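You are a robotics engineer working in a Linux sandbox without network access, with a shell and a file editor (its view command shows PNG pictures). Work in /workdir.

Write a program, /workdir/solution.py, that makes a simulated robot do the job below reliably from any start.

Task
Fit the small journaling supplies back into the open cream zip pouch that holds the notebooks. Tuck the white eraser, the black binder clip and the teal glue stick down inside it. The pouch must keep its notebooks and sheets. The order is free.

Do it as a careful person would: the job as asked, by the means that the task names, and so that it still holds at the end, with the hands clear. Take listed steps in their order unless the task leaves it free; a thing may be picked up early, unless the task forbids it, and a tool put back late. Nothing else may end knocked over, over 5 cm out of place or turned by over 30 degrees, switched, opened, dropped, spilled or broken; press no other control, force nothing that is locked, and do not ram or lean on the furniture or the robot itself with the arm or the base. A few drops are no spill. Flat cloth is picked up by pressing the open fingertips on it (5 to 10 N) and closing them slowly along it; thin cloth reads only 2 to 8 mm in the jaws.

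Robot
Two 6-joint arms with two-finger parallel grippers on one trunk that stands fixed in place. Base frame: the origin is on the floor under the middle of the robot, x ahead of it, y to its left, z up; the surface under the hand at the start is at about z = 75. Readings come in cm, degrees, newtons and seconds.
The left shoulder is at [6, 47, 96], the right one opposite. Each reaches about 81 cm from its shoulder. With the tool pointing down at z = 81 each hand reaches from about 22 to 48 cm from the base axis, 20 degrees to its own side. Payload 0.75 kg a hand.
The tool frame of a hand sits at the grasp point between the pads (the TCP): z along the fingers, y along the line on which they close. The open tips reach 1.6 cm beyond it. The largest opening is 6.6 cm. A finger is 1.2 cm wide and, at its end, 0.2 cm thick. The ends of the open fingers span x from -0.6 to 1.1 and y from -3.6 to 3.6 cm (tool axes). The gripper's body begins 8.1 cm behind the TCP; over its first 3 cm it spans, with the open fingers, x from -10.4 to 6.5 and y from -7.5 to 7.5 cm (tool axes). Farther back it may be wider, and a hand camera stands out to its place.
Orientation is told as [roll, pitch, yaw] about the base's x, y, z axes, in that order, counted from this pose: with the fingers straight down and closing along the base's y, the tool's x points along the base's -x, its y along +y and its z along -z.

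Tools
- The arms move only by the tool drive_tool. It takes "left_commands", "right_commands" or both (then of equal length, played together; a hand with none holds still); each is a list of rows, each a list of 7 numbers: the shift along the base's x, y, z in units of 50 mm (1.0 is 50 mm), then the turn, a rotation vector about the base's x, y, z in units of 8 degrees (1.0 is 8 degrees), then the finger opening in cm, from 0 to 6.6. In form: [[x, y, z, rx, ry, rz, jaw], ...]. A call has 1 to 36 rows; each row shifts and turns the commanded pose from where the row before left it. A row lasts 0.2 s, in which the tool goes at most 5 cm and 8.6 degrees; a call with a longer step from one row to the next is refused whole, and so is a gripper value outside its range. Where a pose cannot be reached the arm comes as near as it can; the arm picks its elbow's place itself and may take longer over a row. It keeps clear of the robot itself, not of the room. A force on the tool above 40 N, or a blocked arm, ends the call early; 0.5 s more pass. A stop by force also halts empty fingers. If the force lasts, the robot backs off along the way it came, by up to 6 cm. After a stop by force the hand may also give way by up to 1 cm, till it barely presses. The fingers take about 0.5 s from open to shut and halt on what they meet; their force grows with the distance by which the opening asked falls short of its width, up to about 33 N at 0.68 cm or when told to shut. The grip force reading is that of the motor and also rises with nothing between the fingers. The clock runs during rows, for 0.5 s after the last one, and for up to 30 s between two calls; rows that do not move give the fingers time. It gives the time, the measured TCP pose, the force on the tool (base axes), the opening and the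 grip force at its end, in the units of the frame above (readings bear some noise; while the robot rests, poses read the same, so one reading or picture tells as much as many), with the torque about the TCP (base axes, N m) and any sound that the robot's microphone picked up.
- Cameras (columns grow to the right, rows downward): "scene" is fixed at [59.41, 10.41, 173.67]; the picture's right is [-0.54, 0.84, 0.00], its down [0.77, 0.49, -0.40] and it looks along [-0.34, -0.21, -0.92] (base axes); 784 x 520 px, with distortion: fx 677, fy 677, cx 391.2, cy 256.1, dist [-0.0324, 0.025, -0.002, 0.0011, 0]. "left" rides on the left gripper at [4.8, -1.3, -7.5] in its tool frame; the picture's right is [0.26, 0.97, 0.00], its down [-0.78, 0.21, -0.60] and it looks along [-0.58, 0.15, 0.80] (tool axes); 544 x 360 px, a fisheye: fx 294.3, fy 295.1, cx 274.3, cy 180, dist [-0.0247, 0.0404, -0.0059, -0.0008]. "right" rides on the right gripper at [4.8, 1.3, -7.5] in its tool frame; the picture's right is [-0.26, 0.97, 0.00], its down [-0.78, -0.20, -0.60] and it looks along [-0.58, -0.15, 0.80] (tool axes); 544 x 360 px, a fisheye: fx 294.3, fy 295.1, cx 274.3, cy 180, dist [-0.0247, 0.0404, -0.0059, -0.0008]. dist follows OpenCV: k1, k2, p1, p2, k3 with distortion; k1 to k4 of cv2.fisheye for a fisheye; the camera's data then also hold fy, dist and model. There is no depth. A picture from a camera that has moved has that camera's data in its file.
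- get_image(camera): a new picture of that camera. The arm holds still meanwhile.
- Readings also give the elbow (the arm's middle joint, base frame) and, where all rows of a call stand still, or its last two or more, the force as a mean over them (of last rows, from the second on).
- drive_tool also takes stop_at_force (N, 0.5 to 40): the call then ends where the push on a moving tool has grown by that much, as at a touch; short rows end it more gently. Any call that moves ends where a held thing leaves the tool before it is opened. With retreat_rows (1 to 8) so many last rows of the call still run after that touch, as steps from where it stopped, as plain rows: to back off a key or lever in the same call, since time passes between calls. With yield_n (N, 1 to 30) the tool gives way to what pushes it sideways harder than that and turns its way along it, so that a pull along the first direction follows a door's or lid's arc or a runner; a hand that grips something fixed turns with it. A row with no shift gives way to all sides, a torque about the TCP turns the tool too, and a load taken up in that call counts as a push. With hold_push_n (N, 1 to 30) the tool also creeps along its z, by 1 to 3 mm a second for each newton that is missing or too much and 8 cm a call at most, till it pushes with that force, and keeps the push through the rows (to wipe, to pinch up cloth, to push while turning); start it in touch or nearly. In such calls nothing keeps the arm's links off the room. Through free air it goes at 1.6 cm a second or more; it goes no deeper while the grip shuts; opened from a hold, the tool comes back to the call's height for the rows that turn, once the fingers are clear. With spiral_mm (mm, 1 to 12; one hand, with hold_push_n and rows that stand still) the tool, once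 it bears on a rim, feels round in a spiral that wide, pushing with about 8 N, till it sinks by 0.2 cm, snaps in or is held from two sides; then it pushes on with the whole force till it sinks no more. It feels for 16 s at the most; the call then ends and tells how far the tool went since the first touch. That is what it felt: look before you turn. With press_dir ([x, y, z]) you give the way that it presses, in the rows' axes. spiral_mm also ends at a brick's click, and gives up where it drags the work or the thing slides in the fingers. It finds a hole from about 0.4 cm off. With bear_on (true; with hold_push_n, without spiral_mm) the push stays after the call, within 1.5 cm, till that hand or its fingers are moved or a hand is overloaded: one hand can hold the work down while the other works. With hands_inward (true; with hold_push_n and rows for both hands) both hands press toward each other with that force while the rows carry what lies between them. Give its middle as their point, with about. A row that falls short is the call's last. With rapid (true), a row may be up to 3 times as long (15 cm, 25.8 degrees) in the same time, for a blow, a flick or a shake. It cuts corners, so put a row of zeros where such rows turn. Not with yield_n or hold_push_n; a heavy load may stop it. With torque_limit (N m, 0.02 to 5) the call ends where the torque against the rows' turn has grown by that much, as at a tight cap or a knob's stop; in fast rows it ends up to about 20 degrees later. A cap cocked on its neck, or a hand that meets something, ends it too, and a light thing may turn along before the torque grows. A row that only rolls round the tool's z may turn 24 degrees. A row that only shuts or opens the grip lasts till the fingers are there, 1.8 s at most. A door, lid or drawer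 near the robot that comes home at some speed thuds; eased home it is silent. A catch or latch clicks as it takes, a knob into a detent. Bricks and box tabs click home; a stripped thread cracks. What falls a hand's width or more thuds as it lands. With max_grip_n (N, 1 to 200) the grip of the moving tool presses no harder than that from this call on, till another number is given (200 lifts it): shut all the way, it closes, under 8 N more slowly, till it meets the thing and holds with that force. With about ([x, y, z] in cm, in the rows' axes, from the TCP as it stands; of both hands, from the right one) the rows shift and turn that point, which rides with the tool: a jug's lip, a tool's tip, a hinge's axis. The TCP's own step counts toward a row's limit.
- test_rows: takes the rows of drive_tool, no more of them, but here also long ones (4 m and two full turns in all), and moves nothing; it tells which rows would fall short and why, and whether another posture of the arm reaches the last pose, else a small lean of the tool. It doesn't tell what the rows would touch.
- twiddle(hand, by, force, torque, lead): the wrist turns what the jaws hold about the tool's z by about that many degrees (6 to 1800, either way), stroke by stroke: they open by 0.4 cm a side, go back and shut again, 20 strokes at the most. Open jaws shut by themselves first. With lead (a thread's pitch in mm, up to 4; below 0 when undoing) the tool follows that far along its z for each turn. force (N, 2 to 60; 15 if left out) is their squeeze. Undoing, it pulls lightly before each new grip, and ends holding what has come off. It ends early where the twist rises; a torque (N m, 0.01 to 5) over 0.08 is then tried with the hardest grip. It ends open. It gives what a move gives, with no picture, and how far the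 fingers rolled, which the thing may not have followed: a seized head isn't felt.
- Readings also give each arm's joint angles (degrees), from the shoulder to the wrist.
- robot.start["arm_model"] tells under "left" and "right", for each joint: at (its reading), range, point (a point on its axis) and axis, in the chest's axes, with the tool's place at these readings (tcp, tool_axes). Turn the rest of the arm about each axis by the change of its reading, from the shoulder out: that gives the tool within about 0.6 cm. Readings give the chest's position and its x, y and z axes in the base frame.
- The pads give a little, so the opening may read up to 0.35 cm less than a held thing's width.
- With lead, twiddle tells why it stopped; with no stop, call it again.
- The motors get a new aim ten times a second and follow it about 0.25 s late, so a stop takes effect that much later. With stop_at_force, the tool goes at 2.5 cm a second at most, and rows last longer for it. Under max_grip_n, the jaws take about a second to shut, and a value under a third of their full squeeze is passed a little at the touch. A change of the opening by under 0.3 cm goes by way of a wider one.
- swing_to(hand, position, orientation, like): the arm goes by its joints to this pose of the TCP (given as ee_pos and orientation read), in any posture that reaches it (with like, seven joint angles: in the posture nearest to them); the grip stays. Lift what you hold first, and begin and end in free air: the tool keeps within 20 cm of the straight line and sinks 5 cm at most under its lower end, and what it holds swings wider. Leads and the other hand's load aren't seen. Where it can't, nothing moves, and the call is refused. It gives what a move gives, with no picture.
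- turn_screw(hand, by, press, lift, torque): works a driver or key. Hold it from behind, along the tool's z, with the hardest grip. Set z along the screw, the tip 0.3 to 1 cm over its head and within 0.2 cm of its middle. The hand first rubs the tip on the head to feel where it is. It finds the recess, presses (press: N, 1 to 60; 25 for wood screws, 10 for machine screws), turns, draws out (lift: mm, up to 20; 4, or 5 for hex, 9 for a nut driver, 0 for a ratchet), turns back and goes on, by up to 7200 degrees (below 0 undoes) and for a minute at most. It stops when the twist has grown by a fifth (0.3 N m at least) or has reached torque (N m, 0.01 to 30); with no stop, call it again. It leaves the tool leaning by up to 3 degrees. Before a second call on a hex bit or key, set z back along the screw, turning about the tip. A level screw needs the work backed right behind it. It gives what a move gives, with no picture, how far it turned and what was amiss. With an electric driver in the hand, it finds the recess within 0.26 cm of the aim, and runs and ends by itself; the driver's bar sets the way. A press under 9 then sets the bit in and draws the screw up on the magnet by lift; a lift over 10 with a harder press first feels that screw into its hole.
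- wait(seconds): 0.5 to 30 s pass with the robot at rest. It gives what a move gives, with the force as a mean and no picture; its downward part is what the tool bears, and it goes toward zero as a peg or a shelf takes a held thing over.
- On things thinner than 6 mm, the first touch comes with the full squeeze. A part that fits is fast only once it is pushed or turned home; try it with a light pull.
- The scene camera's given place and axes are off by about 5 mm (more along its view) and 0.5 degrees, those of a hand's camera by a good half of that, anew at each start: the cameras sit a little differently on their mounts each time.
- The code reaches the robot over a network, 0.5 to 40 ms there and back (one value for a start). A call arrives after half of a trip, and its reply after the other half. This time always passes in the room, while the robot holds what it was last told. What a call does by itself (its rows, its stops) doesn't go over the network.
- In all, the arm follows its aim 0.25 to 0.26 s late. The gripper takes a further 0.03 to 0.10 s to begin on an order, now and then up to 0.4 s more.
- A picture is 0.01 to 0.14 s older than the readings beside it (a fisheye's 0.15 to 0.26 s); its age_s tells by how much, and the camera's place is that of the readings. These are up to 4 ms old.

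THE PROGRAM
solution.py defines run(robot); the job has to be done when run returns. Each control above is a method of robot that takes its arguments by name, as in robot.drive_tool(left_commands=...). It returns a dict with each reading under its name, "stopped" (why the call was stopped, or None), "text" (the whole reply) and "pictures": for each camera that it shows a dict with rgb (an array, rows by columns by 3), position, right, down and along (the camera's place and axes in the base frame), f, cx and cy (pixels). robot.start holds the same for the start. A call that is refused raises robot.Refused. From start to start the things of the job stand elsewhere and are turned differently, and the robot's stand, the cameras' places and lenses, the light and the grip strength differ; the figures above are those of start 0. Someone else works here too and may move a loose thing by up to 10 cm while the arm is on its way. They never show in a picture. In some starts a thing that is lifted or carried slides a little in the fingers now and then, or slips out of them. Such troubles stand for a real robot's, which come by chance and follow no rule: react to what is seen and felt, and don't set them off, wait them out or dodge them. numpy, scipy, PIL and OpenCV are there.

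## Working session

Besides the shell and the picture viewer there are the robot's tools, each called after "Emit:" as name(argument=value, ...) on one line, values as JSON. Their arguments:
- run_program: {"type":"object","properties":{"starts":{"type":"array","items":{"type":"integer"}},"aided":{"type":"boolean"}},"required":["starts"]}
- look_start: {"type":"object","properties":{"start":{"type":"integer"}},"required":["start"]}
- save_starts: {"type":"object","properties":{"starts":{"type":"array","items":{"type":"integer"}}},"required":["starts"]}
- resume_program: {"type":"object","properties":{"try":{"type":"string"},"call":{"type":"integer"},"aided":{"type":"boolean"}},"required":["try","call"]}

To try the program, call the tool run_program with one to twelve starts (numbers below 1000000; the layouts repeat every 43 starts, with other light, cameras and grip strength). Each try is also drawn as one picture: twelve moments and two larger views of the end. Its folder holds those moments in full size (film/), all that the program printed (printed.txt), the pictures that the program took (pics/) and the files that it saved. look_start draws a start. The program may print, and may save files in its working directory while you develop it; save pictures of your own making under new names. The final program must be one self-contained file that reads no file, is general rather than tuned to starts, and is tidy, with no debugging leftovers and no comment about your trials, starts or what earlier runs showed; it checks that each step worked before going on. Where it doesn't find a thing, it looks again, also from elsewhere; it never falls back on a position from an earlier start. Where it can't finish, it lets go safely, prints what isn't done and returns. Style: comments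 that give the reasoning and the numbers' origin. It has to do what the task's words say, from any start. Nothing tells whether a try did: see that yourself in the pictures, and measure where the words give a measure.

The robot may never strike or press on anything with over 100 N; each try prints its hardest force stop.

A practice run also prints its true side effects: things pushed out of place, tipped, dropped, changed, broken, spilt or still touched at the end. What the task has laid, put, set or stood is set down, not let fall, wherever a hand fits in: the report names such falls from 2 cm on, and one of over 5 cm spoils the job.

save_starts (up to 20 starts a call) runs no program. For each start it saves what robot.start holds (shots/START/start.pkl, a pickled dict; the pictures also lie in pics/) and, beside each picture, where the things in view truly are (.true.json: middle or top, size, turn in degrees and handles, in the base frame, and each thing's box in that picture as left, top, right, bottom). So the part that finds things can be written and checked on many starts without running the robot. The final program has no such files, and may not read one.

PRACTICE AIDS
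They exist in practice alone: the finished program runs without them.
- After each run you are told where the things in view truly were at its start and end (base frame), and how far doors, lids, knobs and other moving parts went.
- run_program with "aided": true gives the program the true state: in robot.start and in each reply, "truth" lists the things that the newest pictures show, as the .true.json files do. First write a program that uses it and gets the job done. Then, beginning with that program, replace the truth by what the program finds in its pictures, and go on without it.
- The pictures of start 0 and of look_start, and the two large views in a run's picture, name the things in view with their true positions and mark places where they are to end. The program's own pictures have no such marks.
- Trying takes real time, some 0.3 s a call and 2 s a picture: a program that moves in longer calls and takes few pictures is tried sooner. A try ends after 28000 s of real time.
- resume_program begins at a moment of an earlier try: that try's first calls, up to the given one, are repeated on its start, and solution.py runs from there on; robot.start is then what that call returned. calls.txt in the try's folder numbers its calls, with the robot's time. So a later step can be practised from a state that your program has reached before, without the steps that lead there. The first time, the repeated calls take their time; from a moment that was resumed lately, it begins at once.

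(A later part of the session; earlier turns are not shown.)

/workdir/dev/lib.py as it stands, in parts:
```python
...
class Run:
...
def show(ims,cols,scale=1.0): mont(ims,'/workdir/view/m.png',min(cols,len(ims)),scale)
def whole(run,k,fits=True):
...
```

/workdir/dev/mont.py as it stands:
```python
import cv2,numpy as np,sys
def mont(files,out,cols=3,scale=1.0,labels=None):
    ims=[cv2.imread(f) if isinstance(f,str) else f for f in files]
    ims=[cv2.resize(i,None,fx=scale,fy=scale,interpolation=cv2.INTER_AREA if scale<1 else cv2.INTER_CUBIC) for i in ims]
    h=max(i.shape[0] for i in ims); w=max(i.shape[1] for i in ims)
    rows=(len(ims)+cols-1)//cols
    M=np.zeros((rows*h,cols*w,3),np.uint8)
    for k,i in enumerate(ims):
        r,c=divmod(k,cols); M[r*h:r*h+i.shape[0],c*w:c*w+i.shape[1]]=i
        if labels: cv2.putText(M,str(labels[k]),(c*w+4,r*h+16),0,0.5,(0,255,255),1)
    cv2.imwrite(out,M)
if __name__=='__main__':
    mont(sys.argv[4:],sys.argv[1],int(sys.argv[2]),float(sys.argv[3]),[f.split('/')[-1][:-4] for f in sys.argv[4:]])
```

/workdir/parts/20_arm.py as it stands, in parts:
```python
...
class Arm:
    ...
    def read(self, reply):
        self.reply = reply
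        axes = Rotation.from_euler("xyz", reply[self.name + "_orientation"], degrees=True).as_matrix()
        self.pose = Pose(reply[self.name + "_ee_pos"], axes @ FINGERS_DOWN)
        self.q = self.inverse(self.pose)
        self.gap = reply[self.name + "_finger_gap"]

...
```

Emit:
run_program(starts=[15,18,4], aided=true)

```text
start 15: the program ran to its end; ended at 287 s after 239 calls; force stops 2, the hardest at 40 N; side effects: none; picture: runs/024_start15/film.png
truly, at the start (base frame, cm): glue stick middle [48.4, 8.3, 79.8], turned -70.0 degrees; canvas zip pouch middle [62.1, -0.5, 80.8]; eraser middle [34.3, -6.3, 75.6], turned -84.0 degrees; binder clip middle [37.8, -26.5, 75.8], turned 29.0 degrees; pen middle [51.0, -27.1, 76.0], turned -142.0 degrees; mesh pen pouch middle [53.2, -28.5, 76.5]; brush pen middle [53.7, -27.7, 76.1], turned 43.0 degrees; highlighter middle [55.9, -28.7, 76.5], turned 43.0 degrees; pink sticker book cover middle [54.4, -23.4, 75.5], turned to -0.0 degrees (shut 0.0, open 180.0); pen middle [56.2, -31.0, 76.1], turned -137.0 degrees; pink sticker book middle [54.3, -23.3, 75.2], turned -45.0 degrees; page flag dispenser middle [59.4, -28.3, 75.3], turned -45.0 degrees; correction tape middle [62.9, -30.1, 75.8], turned -137.0 degrees; sticker sheet middle [61.3, -3.0, 80.7], its own corners [[55.5, -2.3, 75.1], [67.0, -3.9, 75.1], [67.1, -3.5, 86.2], [55.6, -2.0, 86.2]], 10% lying open; kraft card middle [61.6, -3.2, 80.7], its own corners [[57.2, -2.8, 75.1], [66.1, -3.9, 75.1], [66.1, -3.5, 86.3], [57.2, -2.4, 86.3]], 12% lying open; sticker sheet middle [61.3, -2.8, 80.5], its own corners [[55.2, -2.1, 75.1], [67.3, -3.7, 75.1], [67.4, -3.5, 85.9], [55.3, -1.9, 85.9]], 10% lying open
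truly, at the end (base frame, cm): glue stick middle [54.3, -0.2, 80.8], turned -38.0 degrees; canvas zip pouch middle [62.4, -1.1, 80.6]; eraser middle [62.6, -4.0, 79.6], turned -44.0 degrees; binder clip middle [58.3, -3.3, 80.6], turned 173.0 degrees
truly, parts that move: pink sticker book cover turns from 0 (shut) to 180 (open) degrees: -0 at the start, -0 to -0 on the way, -0 at the end; grey notebook cover turns from 0 (shut) to 180 (open) degrees: -0 at the start, -0 to -0 on the way, -0 at the end; yellow notebook cover turns from 0 (shut) to 180 (open) degrees: 0 at the start, 0 to 1.3 on the way, -0 at the end; white memo book cover turns from 0 (shut) to 180 (open) degrees: -0 at the start, -0 to -0 on the way, -0 at the end; black sticker album cover turns from 0 (shut) to 180 (open) degrees: -0 at the start, -0 to -0 on the way, -0 at the end; zip pull turns from 0 (shut) to 25 (open) degrees: -5.5 at the start, -5.5 to 25 on the way, 25 at the end; key ring turns from 0 (shut) to 120 (open) degrees: -3.5 at the start, -28.3 to -3.5 on the way, -19.8 at the end; lobster clasp turns from 0 (shut) to 110 (open) degrees: -23.5 at the start, -23.8 to -20.4 on the way, -20.4 at the end
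All three are in the pouch.

start 18: the program ran to its end; ended at 812 s after 375 calls; force stops 1, the hardest at 40 N; side effects: yellow notebook was pushed out of place; sticker album was pushed out of place; grey notebook was pushed out of place; memo book was pushed out of place; pouch was pushed out of place; picture: runs/024_start18/film.png
truly, at the start (base frame, cm): glue stick middle [51.7, 25.0, 79.8], turned 134.0 degrees; canvas zip pouch middle [62.1, -0.5, 80.8]; eraser middle [27.0, 17.4, 75.6], turned -27.0 degrees; binder clip middle [36.7, -15.1, 75.8], turned -159.0 degrees; sticker sheet middle [61.3, -3.0, 80.7], its own corners [[55.5, -2.3, 75.1], [67.0, -3.9, 75.1], [67.1, -3.5, 86.2], [55.6, -2.0, 86.2]], 10% lying open; sticker sheet middle [61.3, -2.8, 80.5], its own corners [[55.2, -2.1, 75.1], [67.3, -3.7, 75.1], [67.4, -3.5, 85.9], [55.3, -1.9, 85.9]], 10% lying open; pen middle [51.0, -27.1, 76.0], turned -142.0 degrees; kraft card middle [61.6, -3.2, 80.7], its own corners [[57.2, -2.8, 75.1], [66.1, -3.9, 75.1], [66.1, -3.5, 86.3], [57.2, -2.4, 86.3]], 12% lying open; grey notebook middle [62.0, -2.0, 80.2], turned 83.0 degrees; pink sticker book cover middle [54.4, -23.4, 75.5], turned to -0.0 degrees (shut 0.0, open 180.0); white memo book cover middle [63.0, 1.7, 80.4], turned to -0.0 degrees (shut 0.0, open 180.0); pink sticker book middle [54.3, -23.3, 75.2], turned -45.0 degrees; grey notebook cover middle [62.2, -1.2, 80.3], turned to -0.0 degrees (shut 0.0, open 180.0); black sticker album cover middle [62.9, 2.2, 80.0], turned to -0.0 degrees (shut 0.0, open 180.0); black sticker album middle [62.9, 1.9, 79.9], turned -97.0 degrees; white memo book middle [62.9, 1.0, 80.3], turned -90.0 degrees
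truly, at the end (base frame, cm): glue stick middle [45.6, 0.3, 76.3], turned -75.0 degrees; canvas zip pouch middle [63.8, 9.5, 77.9]; eraser middle [27.0, 17.4, 75.6], turned -27.0 degrees; binder clip middle [36.7, -15.1, 75.8], turned -159.0 degrees
truly, parts that move: pink sticker book cover turns from 0 (shut) to 180 (open) degrees: -0 at the start, -0 to -0 on the way, -0 at the end; white memo book cover turns from 0 (shut) to 180 (open) degrees: -0 at the start, -0 to -0 on the way, -0 at the end; grey notebook cover turns from 0 (shut) to 180 (open) degrees: -0 at the start, -0 to -0 on the way, -0 at the end; black sticker album cover turns from 0 (shut) to 180 (open) degrees: -0 at the start, -0 to 0.9 on the way, 0.3 at the end; yellow notebook cover turns from 0 (shut) to 180 (open) degrees: 0 at the start, 0 to 0 on the way, -0 at the end; zip pull turns from 0 (shut) to 25 (open) degrees: -5.5 at the start, -5.5 to 25 on the way, 23.8 at the end; key ring turns from 0 (shut) to 120 (open) degrees: -3.5 at the start, -21.4 to 24.8 on the way, 24.2 at the end; lobster clasp turns from 0 (shut) to 110 (open) degrees: -12.8 at the start, -12.8 to 73.6 on the way, 73.2 at the end
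glue stick: its cap does not show in the pouch
glue stick: the pouch is not to be seen
glue stick: the pouch is not to be seen
eraser: the pouch is not to be seen
eraser: the pouch is not to be seen
binder clip: the pouch is not to be seen
binder clip: the pouch is not to be seen
glue stick: the pouch is not to be seen
glue stick: the pouch is not to be seen
eraser: no hand can get at it
eraser: the pouch is not to be seen
binder clip: the pouch is not to be seen
binder clip: the pouch is not to be seen
Not in the pouch: glue stick, eraser, binder clip.

start 4: the program ran to its end; ended at 489 s after 389 calls; force stops 0; side effects: none; picture: runs/024_start4/film.png
truly, at the start (base frame, cm): glue stick middle [20.8, 18.6, 79.8], turned -147.0 degrees; canvas zip pouch middle [57.1, -5.5, 80.8]; eraser middle [23.3, 6.3, 75.6], turned 97.0 degrees; binder clip middle [42.2, 1.5, 75.8], turned 16.0 degrees; sticker sheet middle [56.3, -8.0, 80.7], its own corners [[50.5, -7.3, 75.1], [62.0, -8.9, 75.1], [62.1, -8.5, 86.2], [50.6, -7.0, 86.2]], 10% lying open; sticker sheet middle [56.3, -7.8, 80.5], its own corners [[50.2, -7.1, 75.1], [62.3, -8.7, 75.1], [62.4, -8.5, 85.9], [50.3, -6.9, 85.9]], 10% lying open; kraft card middle [56.6, -8.2, 80.7], its own corners [[52.2, -7.8, 75.1], [61.1, -8.9, 75.1], [61.1, -8.5, 86.3], [52.2, -7.4, 86.3]], 12% lying open; grey notebook middle [57.0, -7.0, 80.2], turned 83.0 degrees; grey notebook cover middle [57.1, -6.2, 80.3], turned to -0.0 degrees (shut 0.0, open 180.0); yellow notebook middle [57.7, -5.6, 80.8], turned 82.0 degrees; yellow notebook cover middle [57.8, -4.9, 80.7], turned to 0.0 degrees (shut 0.0, open 180.0); white memo book middle [57.9, -4.0, 80.3], turned -90.0 degrees; white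 memo book cover middle [58.0, -3.3, 80.4], turned to -0.0 degrees (shut 0.0, open 180.0); black sticker album middle [57.9, -3.1, 79.9], turned -97.0 degrees; black sticker album cover middle [57.9, -2.8, 80.0], turned to -0.0 degrees (shut 0.0, open 180.0); pen middle [46.0, -32.1, 76.0], turned -142.0 degrees
truly, at the end (base frame, cm): glue stick middle [48.9, -4.9, 80.9], turned -162.0 degrees; canvas zip pouch middle [57.0, -5.8, 80.6]; eraser middle [57.8, -8.7, 78.6], turned -31.0 degrees; binder clip middle [52.7, -7.9, 85.4], turned 5.0 degrees
truly, parts that move: grey notebook cover turns from 0 (shut) to 180 (open) degrees: -0 at the start, -0 to -0 on the way, -0 at the end; yellow notebook cover turns from 0 (shut) to 180 (open) degrees: 0 at the start, 0 to 0 on the way, -0 at the end; white memo book cover turns from 0 (shut) to 180 (open) degrees: -0 at the start, -0 to -0 on the way, -0 at the end; black sticker album cover turns from 0 (shut) to 180 (open) degrees: -0 at the start, -0 to -0 on the way, -0 at the end; zip pull turns from 0 (shut) to 25 (open) degrees: -5.5 at the start, -5.5 to 25 on the way, 25 at the end; key ring turns from 0 (shut) to 120 (open) degrees: -3.5 at the start, -27 to -3.5 on the way, -22.9 at the end; pink sticker book cover turns from 0 (shut) to 180 (open) degrees: -0 at the start, -0 to -0 on the way, -0 at the end; lobster clasp turns from 0 (shut) to 110 (open) degrees: -17.1 at the start, -17.1 to -13.1 on the way, -14.4 at the end
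glue stick: its cap does not show in the pouch
All three are in the pouch.
```

```bash
cd /workdir; cat dev/tucklog.sh; for s in 15 18 4; do echo "#### $s"; for t in gl er bi; do sh dev/tucklog.sh 024_start$s $t; done; done | cut -c1-200 | head -190
```

```text
# tucklog.sh RUN ITEM(gl|er|bi)
awk -v it="$2" '/^==/{on=(substr($2,1,2)==it)} on&&(/sight_pouch|^tuck|believed|sink|END|!!|STOP|check_load/)' /workdir/runs/$1/log.txt | sed -E 's/believed centre\[[^]]*\] //; s/ +/ /g; s/\[ /[/g; s/ (gr|ye)-?[0-9.]+//g' | awk '/sink/{printf "%s>", ($2=="True"?"FREE":"hit"); next} {print}' | cut -c1-150
#### 15
 024_left sight_pouch ca q0.69 r0.00 v0.61 d[0. -0.2 -0.3] w[1. 4. 1.]
 026_left sight_pouch ca q0.64 r0.00 v1.00 d[-0.2 0.1 0.4] w[-0. -1. -0.]
 028_left check_load gl q0.58 r0.00 v1.00 d[-0. 0.1 0.1] w[-0. 0. 0.]
 028_left sight_pouch ca q0.62 r0.00 v0.34 d[-0.3 0.2 -0.2] w[0. 0. -0.]
tuck left q[37. 45. 51. 29. 42. 139.] tilt50 foot[-6.5 -0. 5.5]
 foot[-4.3 -0. 88.9] | gl[-4.7 -0.1 93.7] t3 [88.8, 98.7] kr-2.7
 foot[-6.4 0.2 88.3] | gl[-6.7 0.2 93.1] t2 [88.2, 98.0] kr-2.7
FREE> foot[-6.2 0. 87.2] | gl[-6.6 0. 92.1] t3 [87.1, 97.0] kr-2.7
 foot[-8.3 0.2 86.4] | gl[-8.6 0.3 91.3] t2 [86.4, 96.2] kr-2.7
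FREE> foot[-8.6 0.3 84.6] | gl[-8.9 0.3 89.4] t1 [84.5, 94.3] kr-2.6
FREE> foot[-7.5 0.4 79.6] | gl[-7.9 0.5 84.4] t2 [79.5, 89.3] kr-2.8
 END gl[-7.8 0.1 80.9] t1 [76.0, 85.8] | er[-26.8 -9.4 75.6] t0 [75.0, 76.2] | bi[-20.6 -29. 75.8] t0 [75.0, 76.7] [62.5, -0.6, 80.7]
STOP 86 stopped in row 1 (right hand): the force on the tool passed its limit at 40 N (the readings are from after the stop); the commanded pose is no
 092_right sight_pouch ca q0.41 r0.00 v0.82 d[0.6 -0.1 0.8] w[0. 3. -2.]
 094_right sight_pouch ca q0.39 r0.00 v1.00 d[0.1 0.2 0.5] w[1. 1. -1.]
 096_right check_load er q0.56 r0.47 v1.00 d[-0.9 -0.1 -0.8] w[0. -4. 1.]
 096_right sight_pouch ca q0.37 r0.00 v0.31 d[0.1 -0.5 -0.2] w[-0. -0. -1.]
tuck right q[35. 44. 59. 48. 34. 119.] tilt47 foot[-3.8 0.1 5.6]
 foot[-4.2 1.7 88. ] | er[-4.2 1.4 91.3] t96 [88.1, 94.5] kr-2.8
 foot[0.8 -0.3 88.1] | er[1. -0.7 91. ] t94 [87.8, 94.2] kr-2.8
hit> foot[0.7 -0.6 86.1] | er[0.9 -0.9 89. ] t92 [85.9, 92.2] kr-2.9
 foot[0.5 -0.6 86.3] | er[0.8 -0.9 89.2] t92 [86.0, 92.4] kr-2.8
 foot[0.7 -3.4 86.1] | er[0.6 -3.7 89. ] t94 [85.8, 92.2] kr-3.6
FREE> foot[0.7 -3.6 85. ] | er[0.5 -3.9 87.9] t94 [84.7, 91.1] kr-3.8
FREE> foot[0.6 -3.6 81.2] | er[0.3 -3.8 84.2] t94 [81.0, 87.4] kr-4.1
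 END gl[-7.7 -0.4 80.9] t7 [75.9, 85.9] | er[1. -3.2 79.7] t93 [76.4, 83.0] | bi[-20.6 -29. 75.8] t0 [75.0, 76.7] [62.5, -0.9, 80.6]
STOP 171 stopped in row 1 (right hand): the force on the tool passed its limit at 40 N (the readings are from after the stop); the commanded pose is n
 177_right sight_pouch ca q0.37 r0.00 v0.86 d[-0. 0.9 1.4] w[2. -1. -1.]
 179_right sight_pouch ca q0.43 r0.00 v0.96 d[-0.1 -0.2 0.8] w[2. -0. 1.]
 181_right check_load bi q0.41 r-0.63 v1.00 d[0.1 0.1 0. ] w[-0. -8. 0.]
 181_right sight_pouch ca q0.47 r0.00 v0.30 d[-0.2 -0.7 -0.8] w[-0. -0. 0.]
tuck right q[32. 56. 35. 44. 60. 117.] tilt60 foot[-3.6 0.1 3.8]
 foot[-4.2 0.3 88.2] | bi[-5. 0.1 90.8] t78 [88.0, 93.7] kr-3.9
 foot[-3.4 -1.3 88.1] | bi[-4.1 -1.5 90.7] t79 [87.9, 93.6] kr-3.9
hit> foot[-3.7 -1.6 85.4] | bi[-4.4 -1.8 88.1] t78 [85.3, 90.9] kr-3.8
 foot[-3.7 -1.7 86.3] | bi[-4.2 -1.9 89. ] t77 [86.2, 91.8] kr-3.8
 foot[-3.2 -3.4 85.9] | bi[-4.1 -3.5 88.5] t79 [85.7, 91.4] kr-3.9
FREE> foot[-3.5 -3.6 84.6] | bi[-4.3 -3.7 87.3] t78 [84.5, 90.1] kr-3.9
FREE> foot[-2.9 -3.5 82.2] | bi[-3.9 -3.7 85. ] t79 [82.1, 87.8] kr-4.0
 END gl[-7.8 -0.7 80.8] t11 [75.7, 85.9] | er[1. -3.4 79.6] t97 [76.4, 82.9] | bi[-3.4 -3.3 80.6] t90 [77.5, 83.7] [62.4, -1.1, 80.6]
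!! All three are in the pouch.
#### 18
 021_left sight_pouch ca q0.56 r0.00 v0.76 d[0.8 -0.5 0.5] w[-1. 2. 3.]
 023_left sight_pouch ca q0.64 r0.00 v1.00 d[0.2 1. 1.7] w[-2. 0. 1.]
 025_left check_load gl q0.67 r0.70 v1.00 d[-0.1 0.4 0.6] w[0. -9. -0.]
 025_left sight_pouch ca q0.67 r0.00 v0.32 d[-1.8 -0.3 -0.7] w[-1. 1. -0.]
tuck left q[36. 51. 36. 26. 50. 144.] tilt41 foot[-5.4 -0.4 6.4]
 foot[-2.4 -0.5 88.4] | gl[-3.4 -0.2 93.4] t4 [88.5, 98.4] kr-2.7
STOP 26 stopped in row 2 (left hand): the force on the tool passed its limit at 40 N (the readings are from after the stop); the commanded pose is now
 foot[-6.3 0.3 88.3] | gl[-7.5 0.4 93.3] t3 [88.4, 98.3] kr-2.7
FREE> foot[-6.2 0.2 87.5] | gl[-7.5 0.3 92.6] t3 [87.7, 97.5] kr-2.7
 foot[-8.2 0.2 86.3] | gl[-9.5 0.2 91.5] t3 [86.6, 96.4] kr-2.6
FREE> foot[-8.4 0.2 84.9] | gl[-9.6 0.1 90.1] t4 [85.2, 95.1] kr-2.7
FREE> foot[-7.8 0.3 79.6] | gl[-9.3 0.1 84.9] t2 [80.0, 89.8] kr-2.7
 END gl[-18.3 4.1 76.3] t90 [74.8, 77.7] | er[-37.2 13.1 75.6] t0 [75.0, 76.2] | bi[-23.2 -17.9 75.8] t0 [75.0, 76.7] [62.2, -0.5, 80.8]
!! glue stick: its cap does not show in the pouch
 090_left sight_pouch ca q0.56 r0.00 v0.67 d[0.2 -0. 0.9] w[0. 1. 2.]
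 092_left sight_pouch ca q0.50 r0.00 v1.00 d[0.3 -0.1 0.8] w[-2. -1. 1.]
 094_left check_load gl q0.53 r0.34 v1.00 d[0.5 -0.4 -0.8] w[-0. 6. 0.]
 094_left sight_pouch ca q0.47 r0.00 v0.29 d[-1.2 0.3 -0.7] w[-0. 1. 2.]
tuck left q[37. 47. 43. 29. 45. 142.] tilt45 foot[-6.6 -0.4 7.3]
 foot[-2.6 -0.9 88.8] | gl[-2.8 -0.6 93.4] t12 [88.4, 98.4] kr-2.7
 foot[-6.3 0.3 88.3] | gl[-6.8 0.2 92.9] t11 [87.9, 97.9] kr-2.7
FREE> foot[-6.2 0.1 87.5] | gl[-6.8 -0. 92.2] t11 [87.2, 97.3] kr-2.7
 foot[-8.1 0.2 86.5] | gl[-8.8 -0.1 91.2] t11 [86.2, 96.2] kr-2.7
FREE> foot[-8.5 0.2 84.9] | gl[-9.1 -0.1 89.7] t10 [84.7, 94.7] kr-2.7
FREE> foot[-7.8 0.4 78. ] | gl[-9.1 -1.5 83. ] t14 [77.9, 88.1] kr-2.8
 END gl[-16.8 -9.7 76.3] t90 [74.5, 78.0] | er[-37.5 4.8 75.6] t0 [75.0, 76.2] | bi[-23.5 -26.2 75.8] t0 [75.0, 76.7] [63.5, 7.7, 78.0]
!! glue stick: the pouch is not to be seen
!! glue stick: the pouch is not to be seen
!! glue stick: the pouch is not to be seen
!! glue stick: the pouch is not to be seen
!! eraser: the pouch is not to be seen
!! eraser: the pouch is not to be seen
!! eraser: no hand can get at it
!! eraser: the pouch is not to be seen
!! binder clip: the pouch is not to be seen
!! binder clip: the pouch is not to be seen
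!! binder clip: the pouch is not to be seen
!! binder clip: the pouch is not to be seen
!! Not in the pouch: glue stick, eraser, binder clip.
#### 4
 019_left sight_pouch ca q0.66 r0.00 v0.68 d[0.4 -0.1 0.7] w[0. -1. 0.]
 021_left sight_pouch ca q0.64 r0.00 v1.00 d[-0.4 0.1 0.3] w[0. -1. 0.]
 023_left check_load gl q0.67 r0.75 v1.00 d[0.2 -0.3 -0.5] w[0. 8. -0.]
 023_left sight_pouch ca q0.62 r0.00 v0.34 d[-0.1 0.1 -0.1] w[-1. 0. 0.]
tuck left q[44. 43. 52. 24. 38. 148.] tilt43 foot[-6.3 -0.3 6.4]
 foot[-3.6 -0.8 88.7] | gl[-5. -0.2 93.6] t4 [88.7, 98.6] kr-2.7
 foot[-6.2 0.1 88.2] | gl[-7.6 0.7 93.1] t5 [88.1, 98.1] kr-2.7
FREE> foot[-6.4 -0. 87.4] | gl[-7.8 0.7 92.3] t5 [87.3, 97.3] kr-2.7
 foot[-8.3 0.2 86.4] | gl[-9.7 0.8 91.2] t4 [86.3, 96.2] kr-2.7
FREE> foot[-8.7 0.2 84.3] | gl[-10.1 0.8 89.2] t5 [84.2, 94.2] kr-2.7
FREE> foot[-7.5 0.2 79.3] | gl[-9.1 0.9 84.1] t4 [79.2, 89.1] kr-2.7
 END gl[-16.9 -1.7 76.3] t90 [74.5, 78.0] | er[-35.1 7.2 75.6] t0 [75.0, 76.2] | bi[-15.7 5. 75.8] t0 [75.0, 76.7] [57.1, -5.5, 80.8]
!! glue stick: its cap does not show in the pouch
 088_right sight_pouch ca q0.56 r0.00 v0.70 d[0.5 -0.3 1.1] w[2. -1. -1.]
 090_right sight_pouch ca q0.54 r0.00 v1.00 d[-0. -0.2 0.3] w[0. 1. 0.]
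 092_right check_load gl q0.61 r0.36 v1.00 d[-0. -0.1 -0.1] w[0. -0. -3.]
 092_right sight_pouch ca q0.37 r0.00 v0.23 d[-0.4 -0.1 -0.1] w[-0. 0. 0.]
tuck right q[34. 31. 73. 44. 39. 120.] tilt52 foot[-7.1 -0.3 6.2]
 foot[-4.3 0.6 88.2] | gl[-4.2 0.9 92.7] t3 [87.8, 97.7] kr-2.7
 foot[-6.2 0.2 88.1] | gl[-6.1 0.4 92.7] t2 [87.8, 97.6] kr-2.7
FREE> foot[-6.3 0.3 87.1] | gl[-6.1 0.6 91.7] t2 [86.8, 96.6] kr-2.7
 foot[-8.2 0.1 86.4] | gl[-8.1 0.3 91. ] t3 [86.1, 95.9] kr-2.7
hit> foot[-8.3 0.2 86.2] | gl[-8.1 0.4 90.8] t3 [85.8, 95.7] kr-2.8
 foot[-8.4 -0.1 86.2] | gl[-8.2 0.2 90.8] t3 [85.9, 95.7] kr-2.7
 foot[-8.7 0.5 87. ] | gl[-8.6 0.7 91.6] t2 [86.7, 96.5] kr-2.7
FREE> foot[-9. 0.4 84.9] | gl[-8.8 0.6 89.5] t4 [84.5, 94.4] kr-2.6
FREE> foot[-8.1 0.2 78.7] | gl[-8. 0.4 83.4] t2 [78.5, 88.3] kr-2.7
 END gl[-8.2 0. 81.1] t4 [76.1, 86.0] | er[-35.1 7.2 75.6] t0 [75.0, 76.2] | bi[-15.7 5. 75.8] t0 [75.0, 76.7] [57.1, -5.6, 80.7]
hit> 208_right sight_pouch ca q0.53 r0.00 v0.84 d[0.7 -0.6 1.3] w[-1. 0. -1.]
 210_right sight_pouch ca q0.50 r0.00 v1.00 d[-0.3 -0.3 0.5] w[-1. -0. 1.]
 212_right check_load er q0.57 r0.64 v1.00 d[0.2 0. -0. ] w[1. -2. -1.]
 212_right sight_pouch ca q0.33 r0.00 v0.22 d[-0.2 -0. -0.1] w[0. 1. -1.]
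tuck right q[30. 36. 70. 52. 50. 103.] tilt54 foot[-4.1 -0. 4.3]
 foot[-4.4 0.3 89. ] | er[-4.2 0.3 92.6] t85 [89.4, 95.7] kr-2.7
 foot[0.7 -0.3 88.1] | er[1. -0.3 91.8] t85 [88.6, 94.9] kr-2.7
hit> foot[0.5 -0.6 85.4] | er[1. -0.6 89.1] t83 [85.9, 92.3] kr-2.7
 foot[0.4 -0.6 85.7] | er[0.9 -0.6 89.3] t83 [86.1, 92.5] kr-2.7
 foot[0.7 -3.3 85.7] | er[0.9 -3.3 89.4] t85 [86.2, 92.6] kr-3.0
FREE> foot[0.4 -3.6 83.7] | er[0.7 -3.5 87.4] t84 [84.2, 90.6] kr-3.8
FREE> foot[1. -3.2 81.1] | er[1.1 -3.2 84.8] t86 [81.7, 88.0] kr-3.7
 END gl[-8.3 -0.1 81.1] t4 [76.1, 86.1] | er[1.1 -3.1 78.7] t90 [75.6, 81.8] | bi[-15.7 5. 75.8] t0 [75.0, 76.7] [57.1, -5.8, 80.6]
hit> 325_left sight_pouch ca q0.67 r0.00 v0.87 d[0.3 0.2 1.4] w[2. -0. -2.]
 327_left sight_pouch ca q0.64 r0.00 v1.00 d[-0.2 0. 0.1] w[1. -1. 0.]
 329_left check_load bi q0.45 r-0.57 v1.00 d[-0.3 -0.3 -0.2] w[0. 1. 1.]
 329_left sight_pouch ca q0.59 r0.00 v0.41 d[0.2 -0.2 -0.4] w[0. 0. 0.]
tuck left q[39. 49. 48. 43. 48. 121.] tilt50 foot[-3. -0.2 3.7]
 foot[-4.3 -0.2 90. ] | bi[-4.7 -0.3 92.9] t83 [90.2, 95.7] kr-3.6
 foot[-3.3 -1.1 88.2] | bi[-3.7 -1.3 91.2] t83 [88.4, 93.9] kr-3.6
hit> foot[-3.7 -1.1 85.1] | bi[-4. -1.2 88.1] t81 [85.3, 90.9] kr-3.6
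 foot[-3.7 -1. 85.5] | bi[-4. -1.1 88.5] t80 [85.7, 91.3] kr-3.6
 foot[-3.2 -3.4 85.6] | bi[-3.6 -3.5 88.5] t83 [85.8, 91.3] kr-3.7
FREE> foot[-3.6 -3.4 83.9] | bi[-3.9 -3.5 86.9] t82 [84.1, 89.7] kr-3.6
FREE> foot[-3.3 -3.6 82.2] | bi[-3.7 -3.7 85.2] t83 [82.4, 87.9] kr-3.7
 END gl[-8.2 -0.5 80.9] t10 [75.8, 85.9] | er[1.1 -3.1 78.6] t90 [75.5, 81.7] | bi[-4. -3. 85.4] t88 [82.6, 88.3] [57.0, -5.8, 80.6]
!! All three are in the pouch.
```

```bash
cd /workdir; ls -la --time-style=full-iso runs/024_start15 runs/024_start18 runs/024_start4 | cut -c24-; uptime; tail -n1 runs/024_*/log.txt; ls -ld --time-style=full-iso runs/02[123]* | cut -c24-
```

```text
nt    4096 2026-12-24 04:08:12.737104597 +0000 .
nt    4096 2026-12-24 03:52:39.233075734 +0000 ..
nt    5258 1970-01-01 00:00:00.000000000 +0000 calls.txt
nt    4096 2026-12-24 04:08:12.713104597 +0000 film
nt 1435268 1970-01-01 00:00:00.000000000 +0000 film.png
nt    7009 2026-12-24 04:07:45.481977503 +0000 log.txt
nt    4096 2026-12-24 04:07:45.462954449 +0000 pics
nt      28 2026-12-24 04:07:45.477103754 +0000 printed.txt
nt  249188 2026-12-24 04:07:45.481977503 +0000 rec.pkl
nt   66975 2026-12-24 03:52:38.787174148 +0000 solution.py



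nt    4096 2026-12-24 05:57:11.853306779 +0000 .
nt    4096 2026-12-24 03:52:39.233075734 +0000 ..
nt    8339 1970-01-01 00:00:00.000000000 +0000 calls.txt
nt    4096 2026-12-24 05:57:11.817306778 +0000 film
nt 1357846 1970-01-01 00:00:00.000000000 +0000 film.png
nt   10504 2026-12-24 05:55:35.753303808 +0000 log.txt
nt   12288 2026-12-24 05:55:35.728515574 +0000 pics
nt     560 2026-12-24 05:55:35.741303808 +0000 printed.txt
nt  472408 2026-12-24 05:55:35.753303808 +0000 rec.pkl
nt   66975 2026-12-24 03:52:39.204192600 +0000 solution.py



nt    4096 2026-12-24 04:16:45.185120442 +0000 .
nt    4096 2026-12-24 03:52:39.233075734 +0000 ..
nt    8679 1970-01-01 00:00:00.000000000 +0000 calls.txt
nt    4096 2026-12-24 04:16:45.145120440 +0000 film
nt 1426916 1970-01-01 00:00:00.000000000 +0000 film.png
nt   10952 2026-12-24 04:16:09.269119331 +0000 log.txt
nt    4096 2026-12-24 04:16:09.243905001 +0000 pics
nt      75 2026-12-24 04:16:09.257119331 +0000 printed.txt
nt  404183 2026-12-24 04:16:09.269119331 +0000 rec.pkl
nt   66975 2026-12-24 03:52:39.240778220 +0000 solution.py
 05:58:08 up 12:03,  0 users,  load average: 0.00, 0.00, 0.00
==> runs/024_start15/log.txt <==
cpu 33

==> runs/024_start18/log.txt <==
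cpu 129

==> runs/024_start4/log.txt <==
cpu 64
t 4096 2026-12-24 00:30:35.632700886 +0000 runs/021_start1
t 4096 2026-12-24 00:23:56.572688548 +0000 runs/021_start10
t 4096 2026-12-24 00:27:17.432694758 +0000 runs/021_start11
t 4096 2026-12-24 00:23:27.668687654 +0000 runs/021_start13
t 4096 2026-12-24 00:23:00.832686825 +0000 runs/021_start4
t 4096 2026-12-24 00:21:16.268683592 +0000 runs/021_start5
t 4096 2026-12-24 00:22:32.872685960 +0000 runs/021_start6
t 4096 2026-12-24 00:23:17.468687339 +0000 runs/021_start8
t 4096 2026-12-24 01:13:13.612779976 +0000 runs/022_start1
t 4096 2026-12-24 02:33:46.228929395 +0000 runs/022_start15
t 4096 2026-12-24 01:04:21.712763531 +0000 runs/022_start17
t 4096 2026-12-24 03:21:32.685018023 +0000 runs/022_start18
t 4096 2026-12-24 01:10:19.304774587 +0000 runs/022_start19
t 4096 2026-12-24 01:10:05.256774153 +0000 runs/022_start4
t 4096 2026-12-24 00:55:51.080747742 +0000 runs/022_start5
t 4096 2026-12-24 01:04:29.738321174 +0000 runs/022_start8
t 4096 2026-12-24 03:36:02.173044906 +0000 runs/023_start15
```

```bash
cd /workdir && cat dev/tuckpics.py; cat dev/lib.py; cat dev/drives.py
```

```text
# tuckpics.py  ITEM  N  RUN... : the last N hand pictures of the tuck of that item
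exec(open('/workdir/dev/lib.py').read())
ims=[]; N=int(sys.argv[2])
for n in sys.argv[3:]:
    run=Run(n); ks=list(run.pics); L=[i for i,k in enumerate(ks) if run.pics[k]['load'] and run.pics[k]['load'][0][:2]==sys.argv[1]]
    for i in range(L[-1]+2-N,L[-1]+2): ims.append(cv2.resize(whole(run,ks[i])[:300,90:450],None,fx=.95,fy=.95)); cv2.putText(ims[-1],n[4:]+' '+ks[i],(3,15),0,.5,(0,255,255))
    sc=next(k for k in ks[L[-1]:] if 'scene' in k); P=run.pic(sc); c=np.array(run.pics[sc]['truth']['canvas zip pouch']['centre'])
    a,b=P.pixels(c); k=P.pixels_per_cm(c)*30/342
    ims.append(cv2.warpAffine(np.uint8(P.rgb[...,::-1]),np.array([[k,0,a-171*k],[0,k,b-142*k]]),(342,285),flags=cv2.INTER_CUBIC|cv2.WARP_INVERSE_MAP))
show(ims,N+1)
import glob,json,pickle,sys,time
sys.path.insert(0,'/workdir/dev')
for _f in sorted(glob.glob('/workdir/parts/*.py')): exec(compile(open(_f).read(),_f,'exec'))
from mont import mont
from cam import truths
def shot(path):
    p=json.load(open(path+'.json')); p['rgb']=cv2.imread(path+'.png')[...,::-1].copy(); return p
def tool_of(sh,side):
    "tool pose from the camera's pose"
    r=np.array([.26*side,.97,0]); d=np.array([-.78,.205*side,-.6]); a=np.array([-.58,.15*side,.8])
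    u,_,v=np.linalg.svd(np.array([r,d,a]).T); mount=Pose([4.83,-1.28*side,-7.54],u@v)
    u,_,v=np.linalg.svd(np.transpose([sh['right'],sh['down'],sh['along']])); return Pose(sh['position'],u@v)@mount.inverse()
def pic(path,gap=None):
    sh=shot(path)
    if 'scene' in path or gap is None: return Picture(sh)
    T=tool_of(sh,1 if 'left' in path else -1); F=finger_points(gap)
    P=Picture(sh,[T.place(F[F[:,1]*s>0]) for s in (-1,1)]); P.tool=T; return P
def draw(P,shape,pose,size,out=300,also=(),centre=None,text=''):
    c=pose.origin if centre is None else centre
    a,b=P.pixels(c); k=P.pixels_per_cm(c)*size/out
    im=cv2.warpAffine(np.uint8(P.rgb[...,::-1]),np.array([[k,0,a-out/2*k],[0,k,b-out/2*k]]),(out,out),flags=cv2.INTER_CUBIC|cv2.WARP_INVERSE_MAP)
    for p,col in [*((q,(255,128,0)) for q in also),(pose,(0,255,0))]:
        pts=shape.outline(p.local(P.camera.origin),90 if size<16 else 160)[0]
        for u in (P.pixels(p.place(pts))-[a,b])/k+out/2: cv2.circle(im,tuple(np.int32(u*16)),14,col,-1,cv2.LINE_AA,4)
    cv2.putText(im,text,(3,out-5),0,.45,(0,255,255),1)
    return im
def true_pose(t):
    n=t['name']
    if n=='glue stick': return Pose(t['centre'],turn(LEFT*90))
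    if n=='canvas zip pouch':
        k=np.array(t['corners']); return Pose.upright(at_height(t['centre'],75),bearing(k[0]-k[1]+k[3]-k[2]))
    return Pose.upright(t['centre'],t['yaw']+(90 if n=='binder clip' else 0))
SH={'glue stick':GLUE_SHAPE,'eraser':ERASER_SHAPE,'binder clip':CLIP_SHAPE,'canvas zip pouch':POUCH_SHAPE}
SUP={s.name:s for s in (GLUE,ERASER,CLIP)}
class Run:
    def __init__(s,name):
        s.name=name; s.R=pickle.load(open(f'/workdir/runs/{name}/rec.pkl','rb'))
        fs=sorted((f[:-4] for f in glob.glob(f'/workdir/runs/{name}/pics/*.png') if not f.split('/')[-1].startswith('000')),key=lambda f:int(f.split('/')[-1].split('_')[0]))
        s.pics={r['pic']:dict(r,path=f) for r,f in zip([r for r in s.R if r['kind']=='pic'],fs)}
        s.fits=[r for r in s.R if r['kind']=='fit']
    def pic(s,n):
        r=s.pics[n]; sh=shot(r['path'])
        if r['tool'] is None: return Picture(sh)
        T=Pose(*r['tool']); P=Picture(sh,[T.place(p) for p in finger_solids(r['gap'])]); P.tool=T; return P
def show(ims,cols,scale=1.0): mont(ims,'/workdir/view/m.png',min(cols,len(ims)),scale)
def whole(run,k,fits=True):
    P=run.pic(k); im=np.uint8(P.rgb[...,::-1]).copy(); c,_=cv2.findContours(np.uint8(P.free==0),cv2.RETR_LIST,1); cv2.drawContours(im,c,-1,(0,120,0),1)
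    for n,t in run.pics[k]['truth'].items():
        if n in SUP: cv2.circle(im,np.int32(P.pixels(np.array(t['centre']))),3,(0,0,255))
    def dr(n,p,col):
        p=Pose(*p)
        for u in P.pixels(p.place(SH[n].outline(p.local(P.camera.origin),120 if 'pouch' in n else 50)[0])): cv2.circle(im,tuple(np.int32(u*16)),12,col,-1,cv2.LINE_AA,4)
    for r in run.R:
        if r.get('pic')==k and r['kind']=='fit': dr(r['name'],r['pose'],(0,255,0))
        if r.get('pic')==k and r['kind']=='search' and 'pouch' not in r['name']:
            for p,q,v in r['found'][:3]: dr(r['name'],p,(0,255,255))
    cv2.putText(im,run.name[4:]+' '+k,(3,15),0,.5,(0,255,255)); return im
exec(open('/workdir/dev/lib.py').read())
run=Run(sys.argv[1]); a,b=int(sys.argv[2]),int(sys.argv[3])
np.set_printoptions(suppress=True,linewidth=200)
for r in run.R:
    if r['kind']=='drive' and a<=r['n']<=b: print(r['n'],'/'.join(r['who'][:3]),r['rows'],'cmd',r['cmd'].round(2),'pos-cmd',(r['pos']-r['cmd']).round(2),'F',r['force'],r['gap'],r['stop'] or '')
    if r['kind']=='pic' and a<=int(r['pic'][:3])<=b: print(r['pic'],{k[:8]:(v['centre'],v.get('tilt')) for k,v in r['truth'].items() if k in SH})
```

```bash
cd /workdir && grep -E "taken|check_load|^tuck|believed" runs/024_start18/log.txt | cut -c1-170 | head -24; echo; grep -E "taken|check_load|^tuck|believed" runs/024_start4/log.txt | cut -c1-170 | head -22; python - <<'E'
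exec(open('/workdir/dev/lib.py').read())
ims=[]
for n,ks in (('024_start18',['023_left','025_left','092_left','094_left']),('024_start4',['021_left','023_left']),('024_start15',['026_left','028_left'])):
    r=Run(n)
    for k in ks: ims.append(whole(r,k))
show(ims,2,1.3)
E
```

```text
  taken gap 2.28 foot[-6.4 -0.   5.5] tilt49
  025_left check_load gl q0.67 r0.70 v1.00 d[-0.1  0.4  0.6] w[ 0. -9. -0.]
tuck left q[ 36.  51.  36.  26.  50. 144.] tilt41 foot[-5.4 -0.4  6.4]
   believed centre[-2.7  0.  93.2] foot[-2.4 -0.5 88.4] | gl[-3.4 -0.2 93.4] t4 [88.5, 98.4] kr-2.7 gr-1.5 ye-0.0
   believed centre[-6.7  0.9 93.1] foot[-6.3  0.3 88.3] | gl[-7.5  0.4 93.3] t3 [88.4, 98.3] kr-2.7 gr-1.5 ye-0.0
   believed centre[-6.7  0.8 92.3] foot[-6.2  0.2 87.5] | gl[-7.5  0.3 92.6] t3 [87.7, 97.5] kr-2.7 gr-1.5 ye-0.0
   believed centre[-8.6  0.8 91.1] foot[-8.2  0.2 86.3] | gl[-9.5  0.2 91.5] t3 [86.6, 96.4] kr-2.6 gr-1.5 ye-0.0
   believed centre[-8.7  0.8 89.7] foot[-8.4  0.2 84.9] | gl[-9.6  0.1 90.1] t4 [85.2, 95.1] kr-2.7 gr-1.5 ye-0.0
   believed centre[-8.2  1.  84.4] foot[-7.8  0.3 79.6] | gl[-9.3  0.1 84.9] t2 [80.0, 89.8] kr-2.7 gr-1.5 ye-0.1
  taken gap 2.45 foot[-7.1 -0.   6. ] tilt52
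  094_left check_load gl q0.53 r0.34 v1.00 d[ 0.5 -0.4 -0.8] w[-0.  6.  0.]
tuck left q[ 37.  47.  43.  29.  45. 142.] tilt45 foot[-6.6 -0.4  7.3]
   believed centre[-2.9 -0.5 93.7] foot[-2.6 -0.9 88.8] | gl[-2.8 -0.6 93.4] t12 [88.4, 98.4] kr-2.7 gr-1.5 ye-0.1
   believed centre[-6.6  0.7 93.1] foot[-6.3  0.3 88.3] | gl[-6.8  0.2 92.9] t11 [87.9, 97.9] kr-2.7 gr-1.5 ye-0.1
   believed centre[-6.6  0.5 92.4] foot[-6.2  0.1 87.5] | gl[-6.8 -0.  92.2] t11 [87.2, 97.3] kr-2.7 gr-1.5 ye-0.1
   believed centre[-8.5  0.7 91.3] foot[-8.1  0.2 86.5] | gl[-8.8 -0.1 91.2] t11 [86.2, 96.2] kr-2.7 gr-1.5 ye-0.1
   believed centre[-8.8  0.6 89.8] foot[-8.5  0.2 84.9] | gl[-9.1 -0.1 89.7] t10 [84.7, 94.7] kr-2.7 gr-1.6 ye-0.1
   believed centre[-8.2  0.9 82.8] foot[-7.8  0.4 78. ] | gl[-9.1 -1.5 83. ] t14 [77.9, 88.1] kr-2.8 gr-1.6 ye0.1

  taken gap 2.2 foot[-6.9  0.   5.5] tilt51
  023_left check_load gl q0.67 r0.75 v1.00 d[ 0.2 -0.3 -0.5] w[ 0.  8. -0.]
tuck left q[ 44.  43.  52.  24.  38. 148.] tilt43 foot[-6.3 -0.3  6.4]
   believed centre[-4.1 -0.2 93.5] foot[-3.6 -0.8 88.7] | gl[-5.  -0.2 93.6] t4 [88.7, 98.6] kr-2.7 gr-1.5 ye-0.0
   believed centre[-6.6  0.7 93. ] foot[-6.2  0.1 88.2] | gl[-7.6  0.7 93.1] t5 [88.1, 98.1] kr-2.7 gr-1.5 ye-0.0
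   believed centre[-6.8  0.6 92.2] foot[-6.4 -0.  87.4] | gl[-7.8  0.7 92.3] t5 [87.3, 97.3] kr-2.7 gr-1.5 ye-0.0
   believed centre[-8.7  0.8 91.2] foot[-8.3  0.2 86.4] | gl[-9.7  0.8 91.2] t4 [86.3, 96.2] kr-2.7 gr-1.5 ye-0.0
   believed centre[-9.   0.7 89.1] foot[-8.7  0.2 84.3] | gl[-10.1   0.8  89.2] t5 [84.2, 94.2] kr-2.7 gr-1.5 ye-0.0
   believed centre[-7.9  0.8 84.1] foot[-7.5  0.2 79.3] | gl[-9.1  0.9 84.1] t4 [79.2, 89.1] kr-2.7 gr-1.6 ye-0.1
  taken gap 2.36 foot[-7.2  0.   6. ] tilt52
  092_right check_load gl q0.61 r0.36 v1.00 d[-0.  -0.1 -0.1] w[ 0. -0. -3.]
tuck right q[ 34.  31.  73.  44.  39. 120.] tilt52 foot[-7.1 -0.3  6.2]
   believed centre[-4.1  0.6 93. ] foot[-4.3  0.6 88.2] | gl[-4.2  0.9 92.7] t3 [87.8, 97.7] kr-2.7 gr-1.6 ye-0.1
   believed centre[-6.   0.1 93. ] foot[-6.2  0.2 88.1] | gl[-6.1  0.4 92.7] t2 [87.8, 97.6] kr-2.7 gr-1.6 ye-0.1
   believed centre[-6.1  0.3 91.9] foot[-6.3  0.3 87.1] | gl[-6.1  0.6 91.7] t2 [86.8, 96.6] kr-2.7 gr-1.6 ye-0.1
   believed centre[-8.   0.  91.3] foot[-8.2  0.1 86.4] | gl[-8.1  0.3 91. ] t3 [86.1, 95.9] kr-2.7 gr-1.6 ye-0.1
   believed centre[-8.   0.1 91. ] foot[-8.3  0.2 86.2] | gl[-8.1  0.4 90.8] t3 [85.8, 95.7] kr-2.8 gr-1.6 ye-0.1
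   believed centre[-8.1 -0.1 91. ] foot[-8.4 -0.1 86.2] | gl[-8.2  0.2 90.8] t3 [85.9, 95.7] kr-2.7 gr-1.6 ye-0.1
   believed centre[-8.5  0.4 91.9] foot[-8.7  0.5 87. ] | gl[-8.6  0.7 91.6] t2 [86.7, 96.5] kr-2.7 gr-1.6 ye-0.1
   believed centre[-8.6  0.4 89.7] foot[-9.   0.4 84.9] | gl[-8.8  0.6 89.5] t4 [84.5, 94.4] kr-2.6 gr-1.5 ye-0.0
   believed centre[-7.8  0.2 83.5] foot[-8.1  0.2 78.7] | gl[-8.   0.4 83.4] t2 [78.5, 88.3] kr-2.7 gr-1.6 ye-0.1
  taken gap 2.08 foot[ 3.7 -0.   0.4] tilt-105
```

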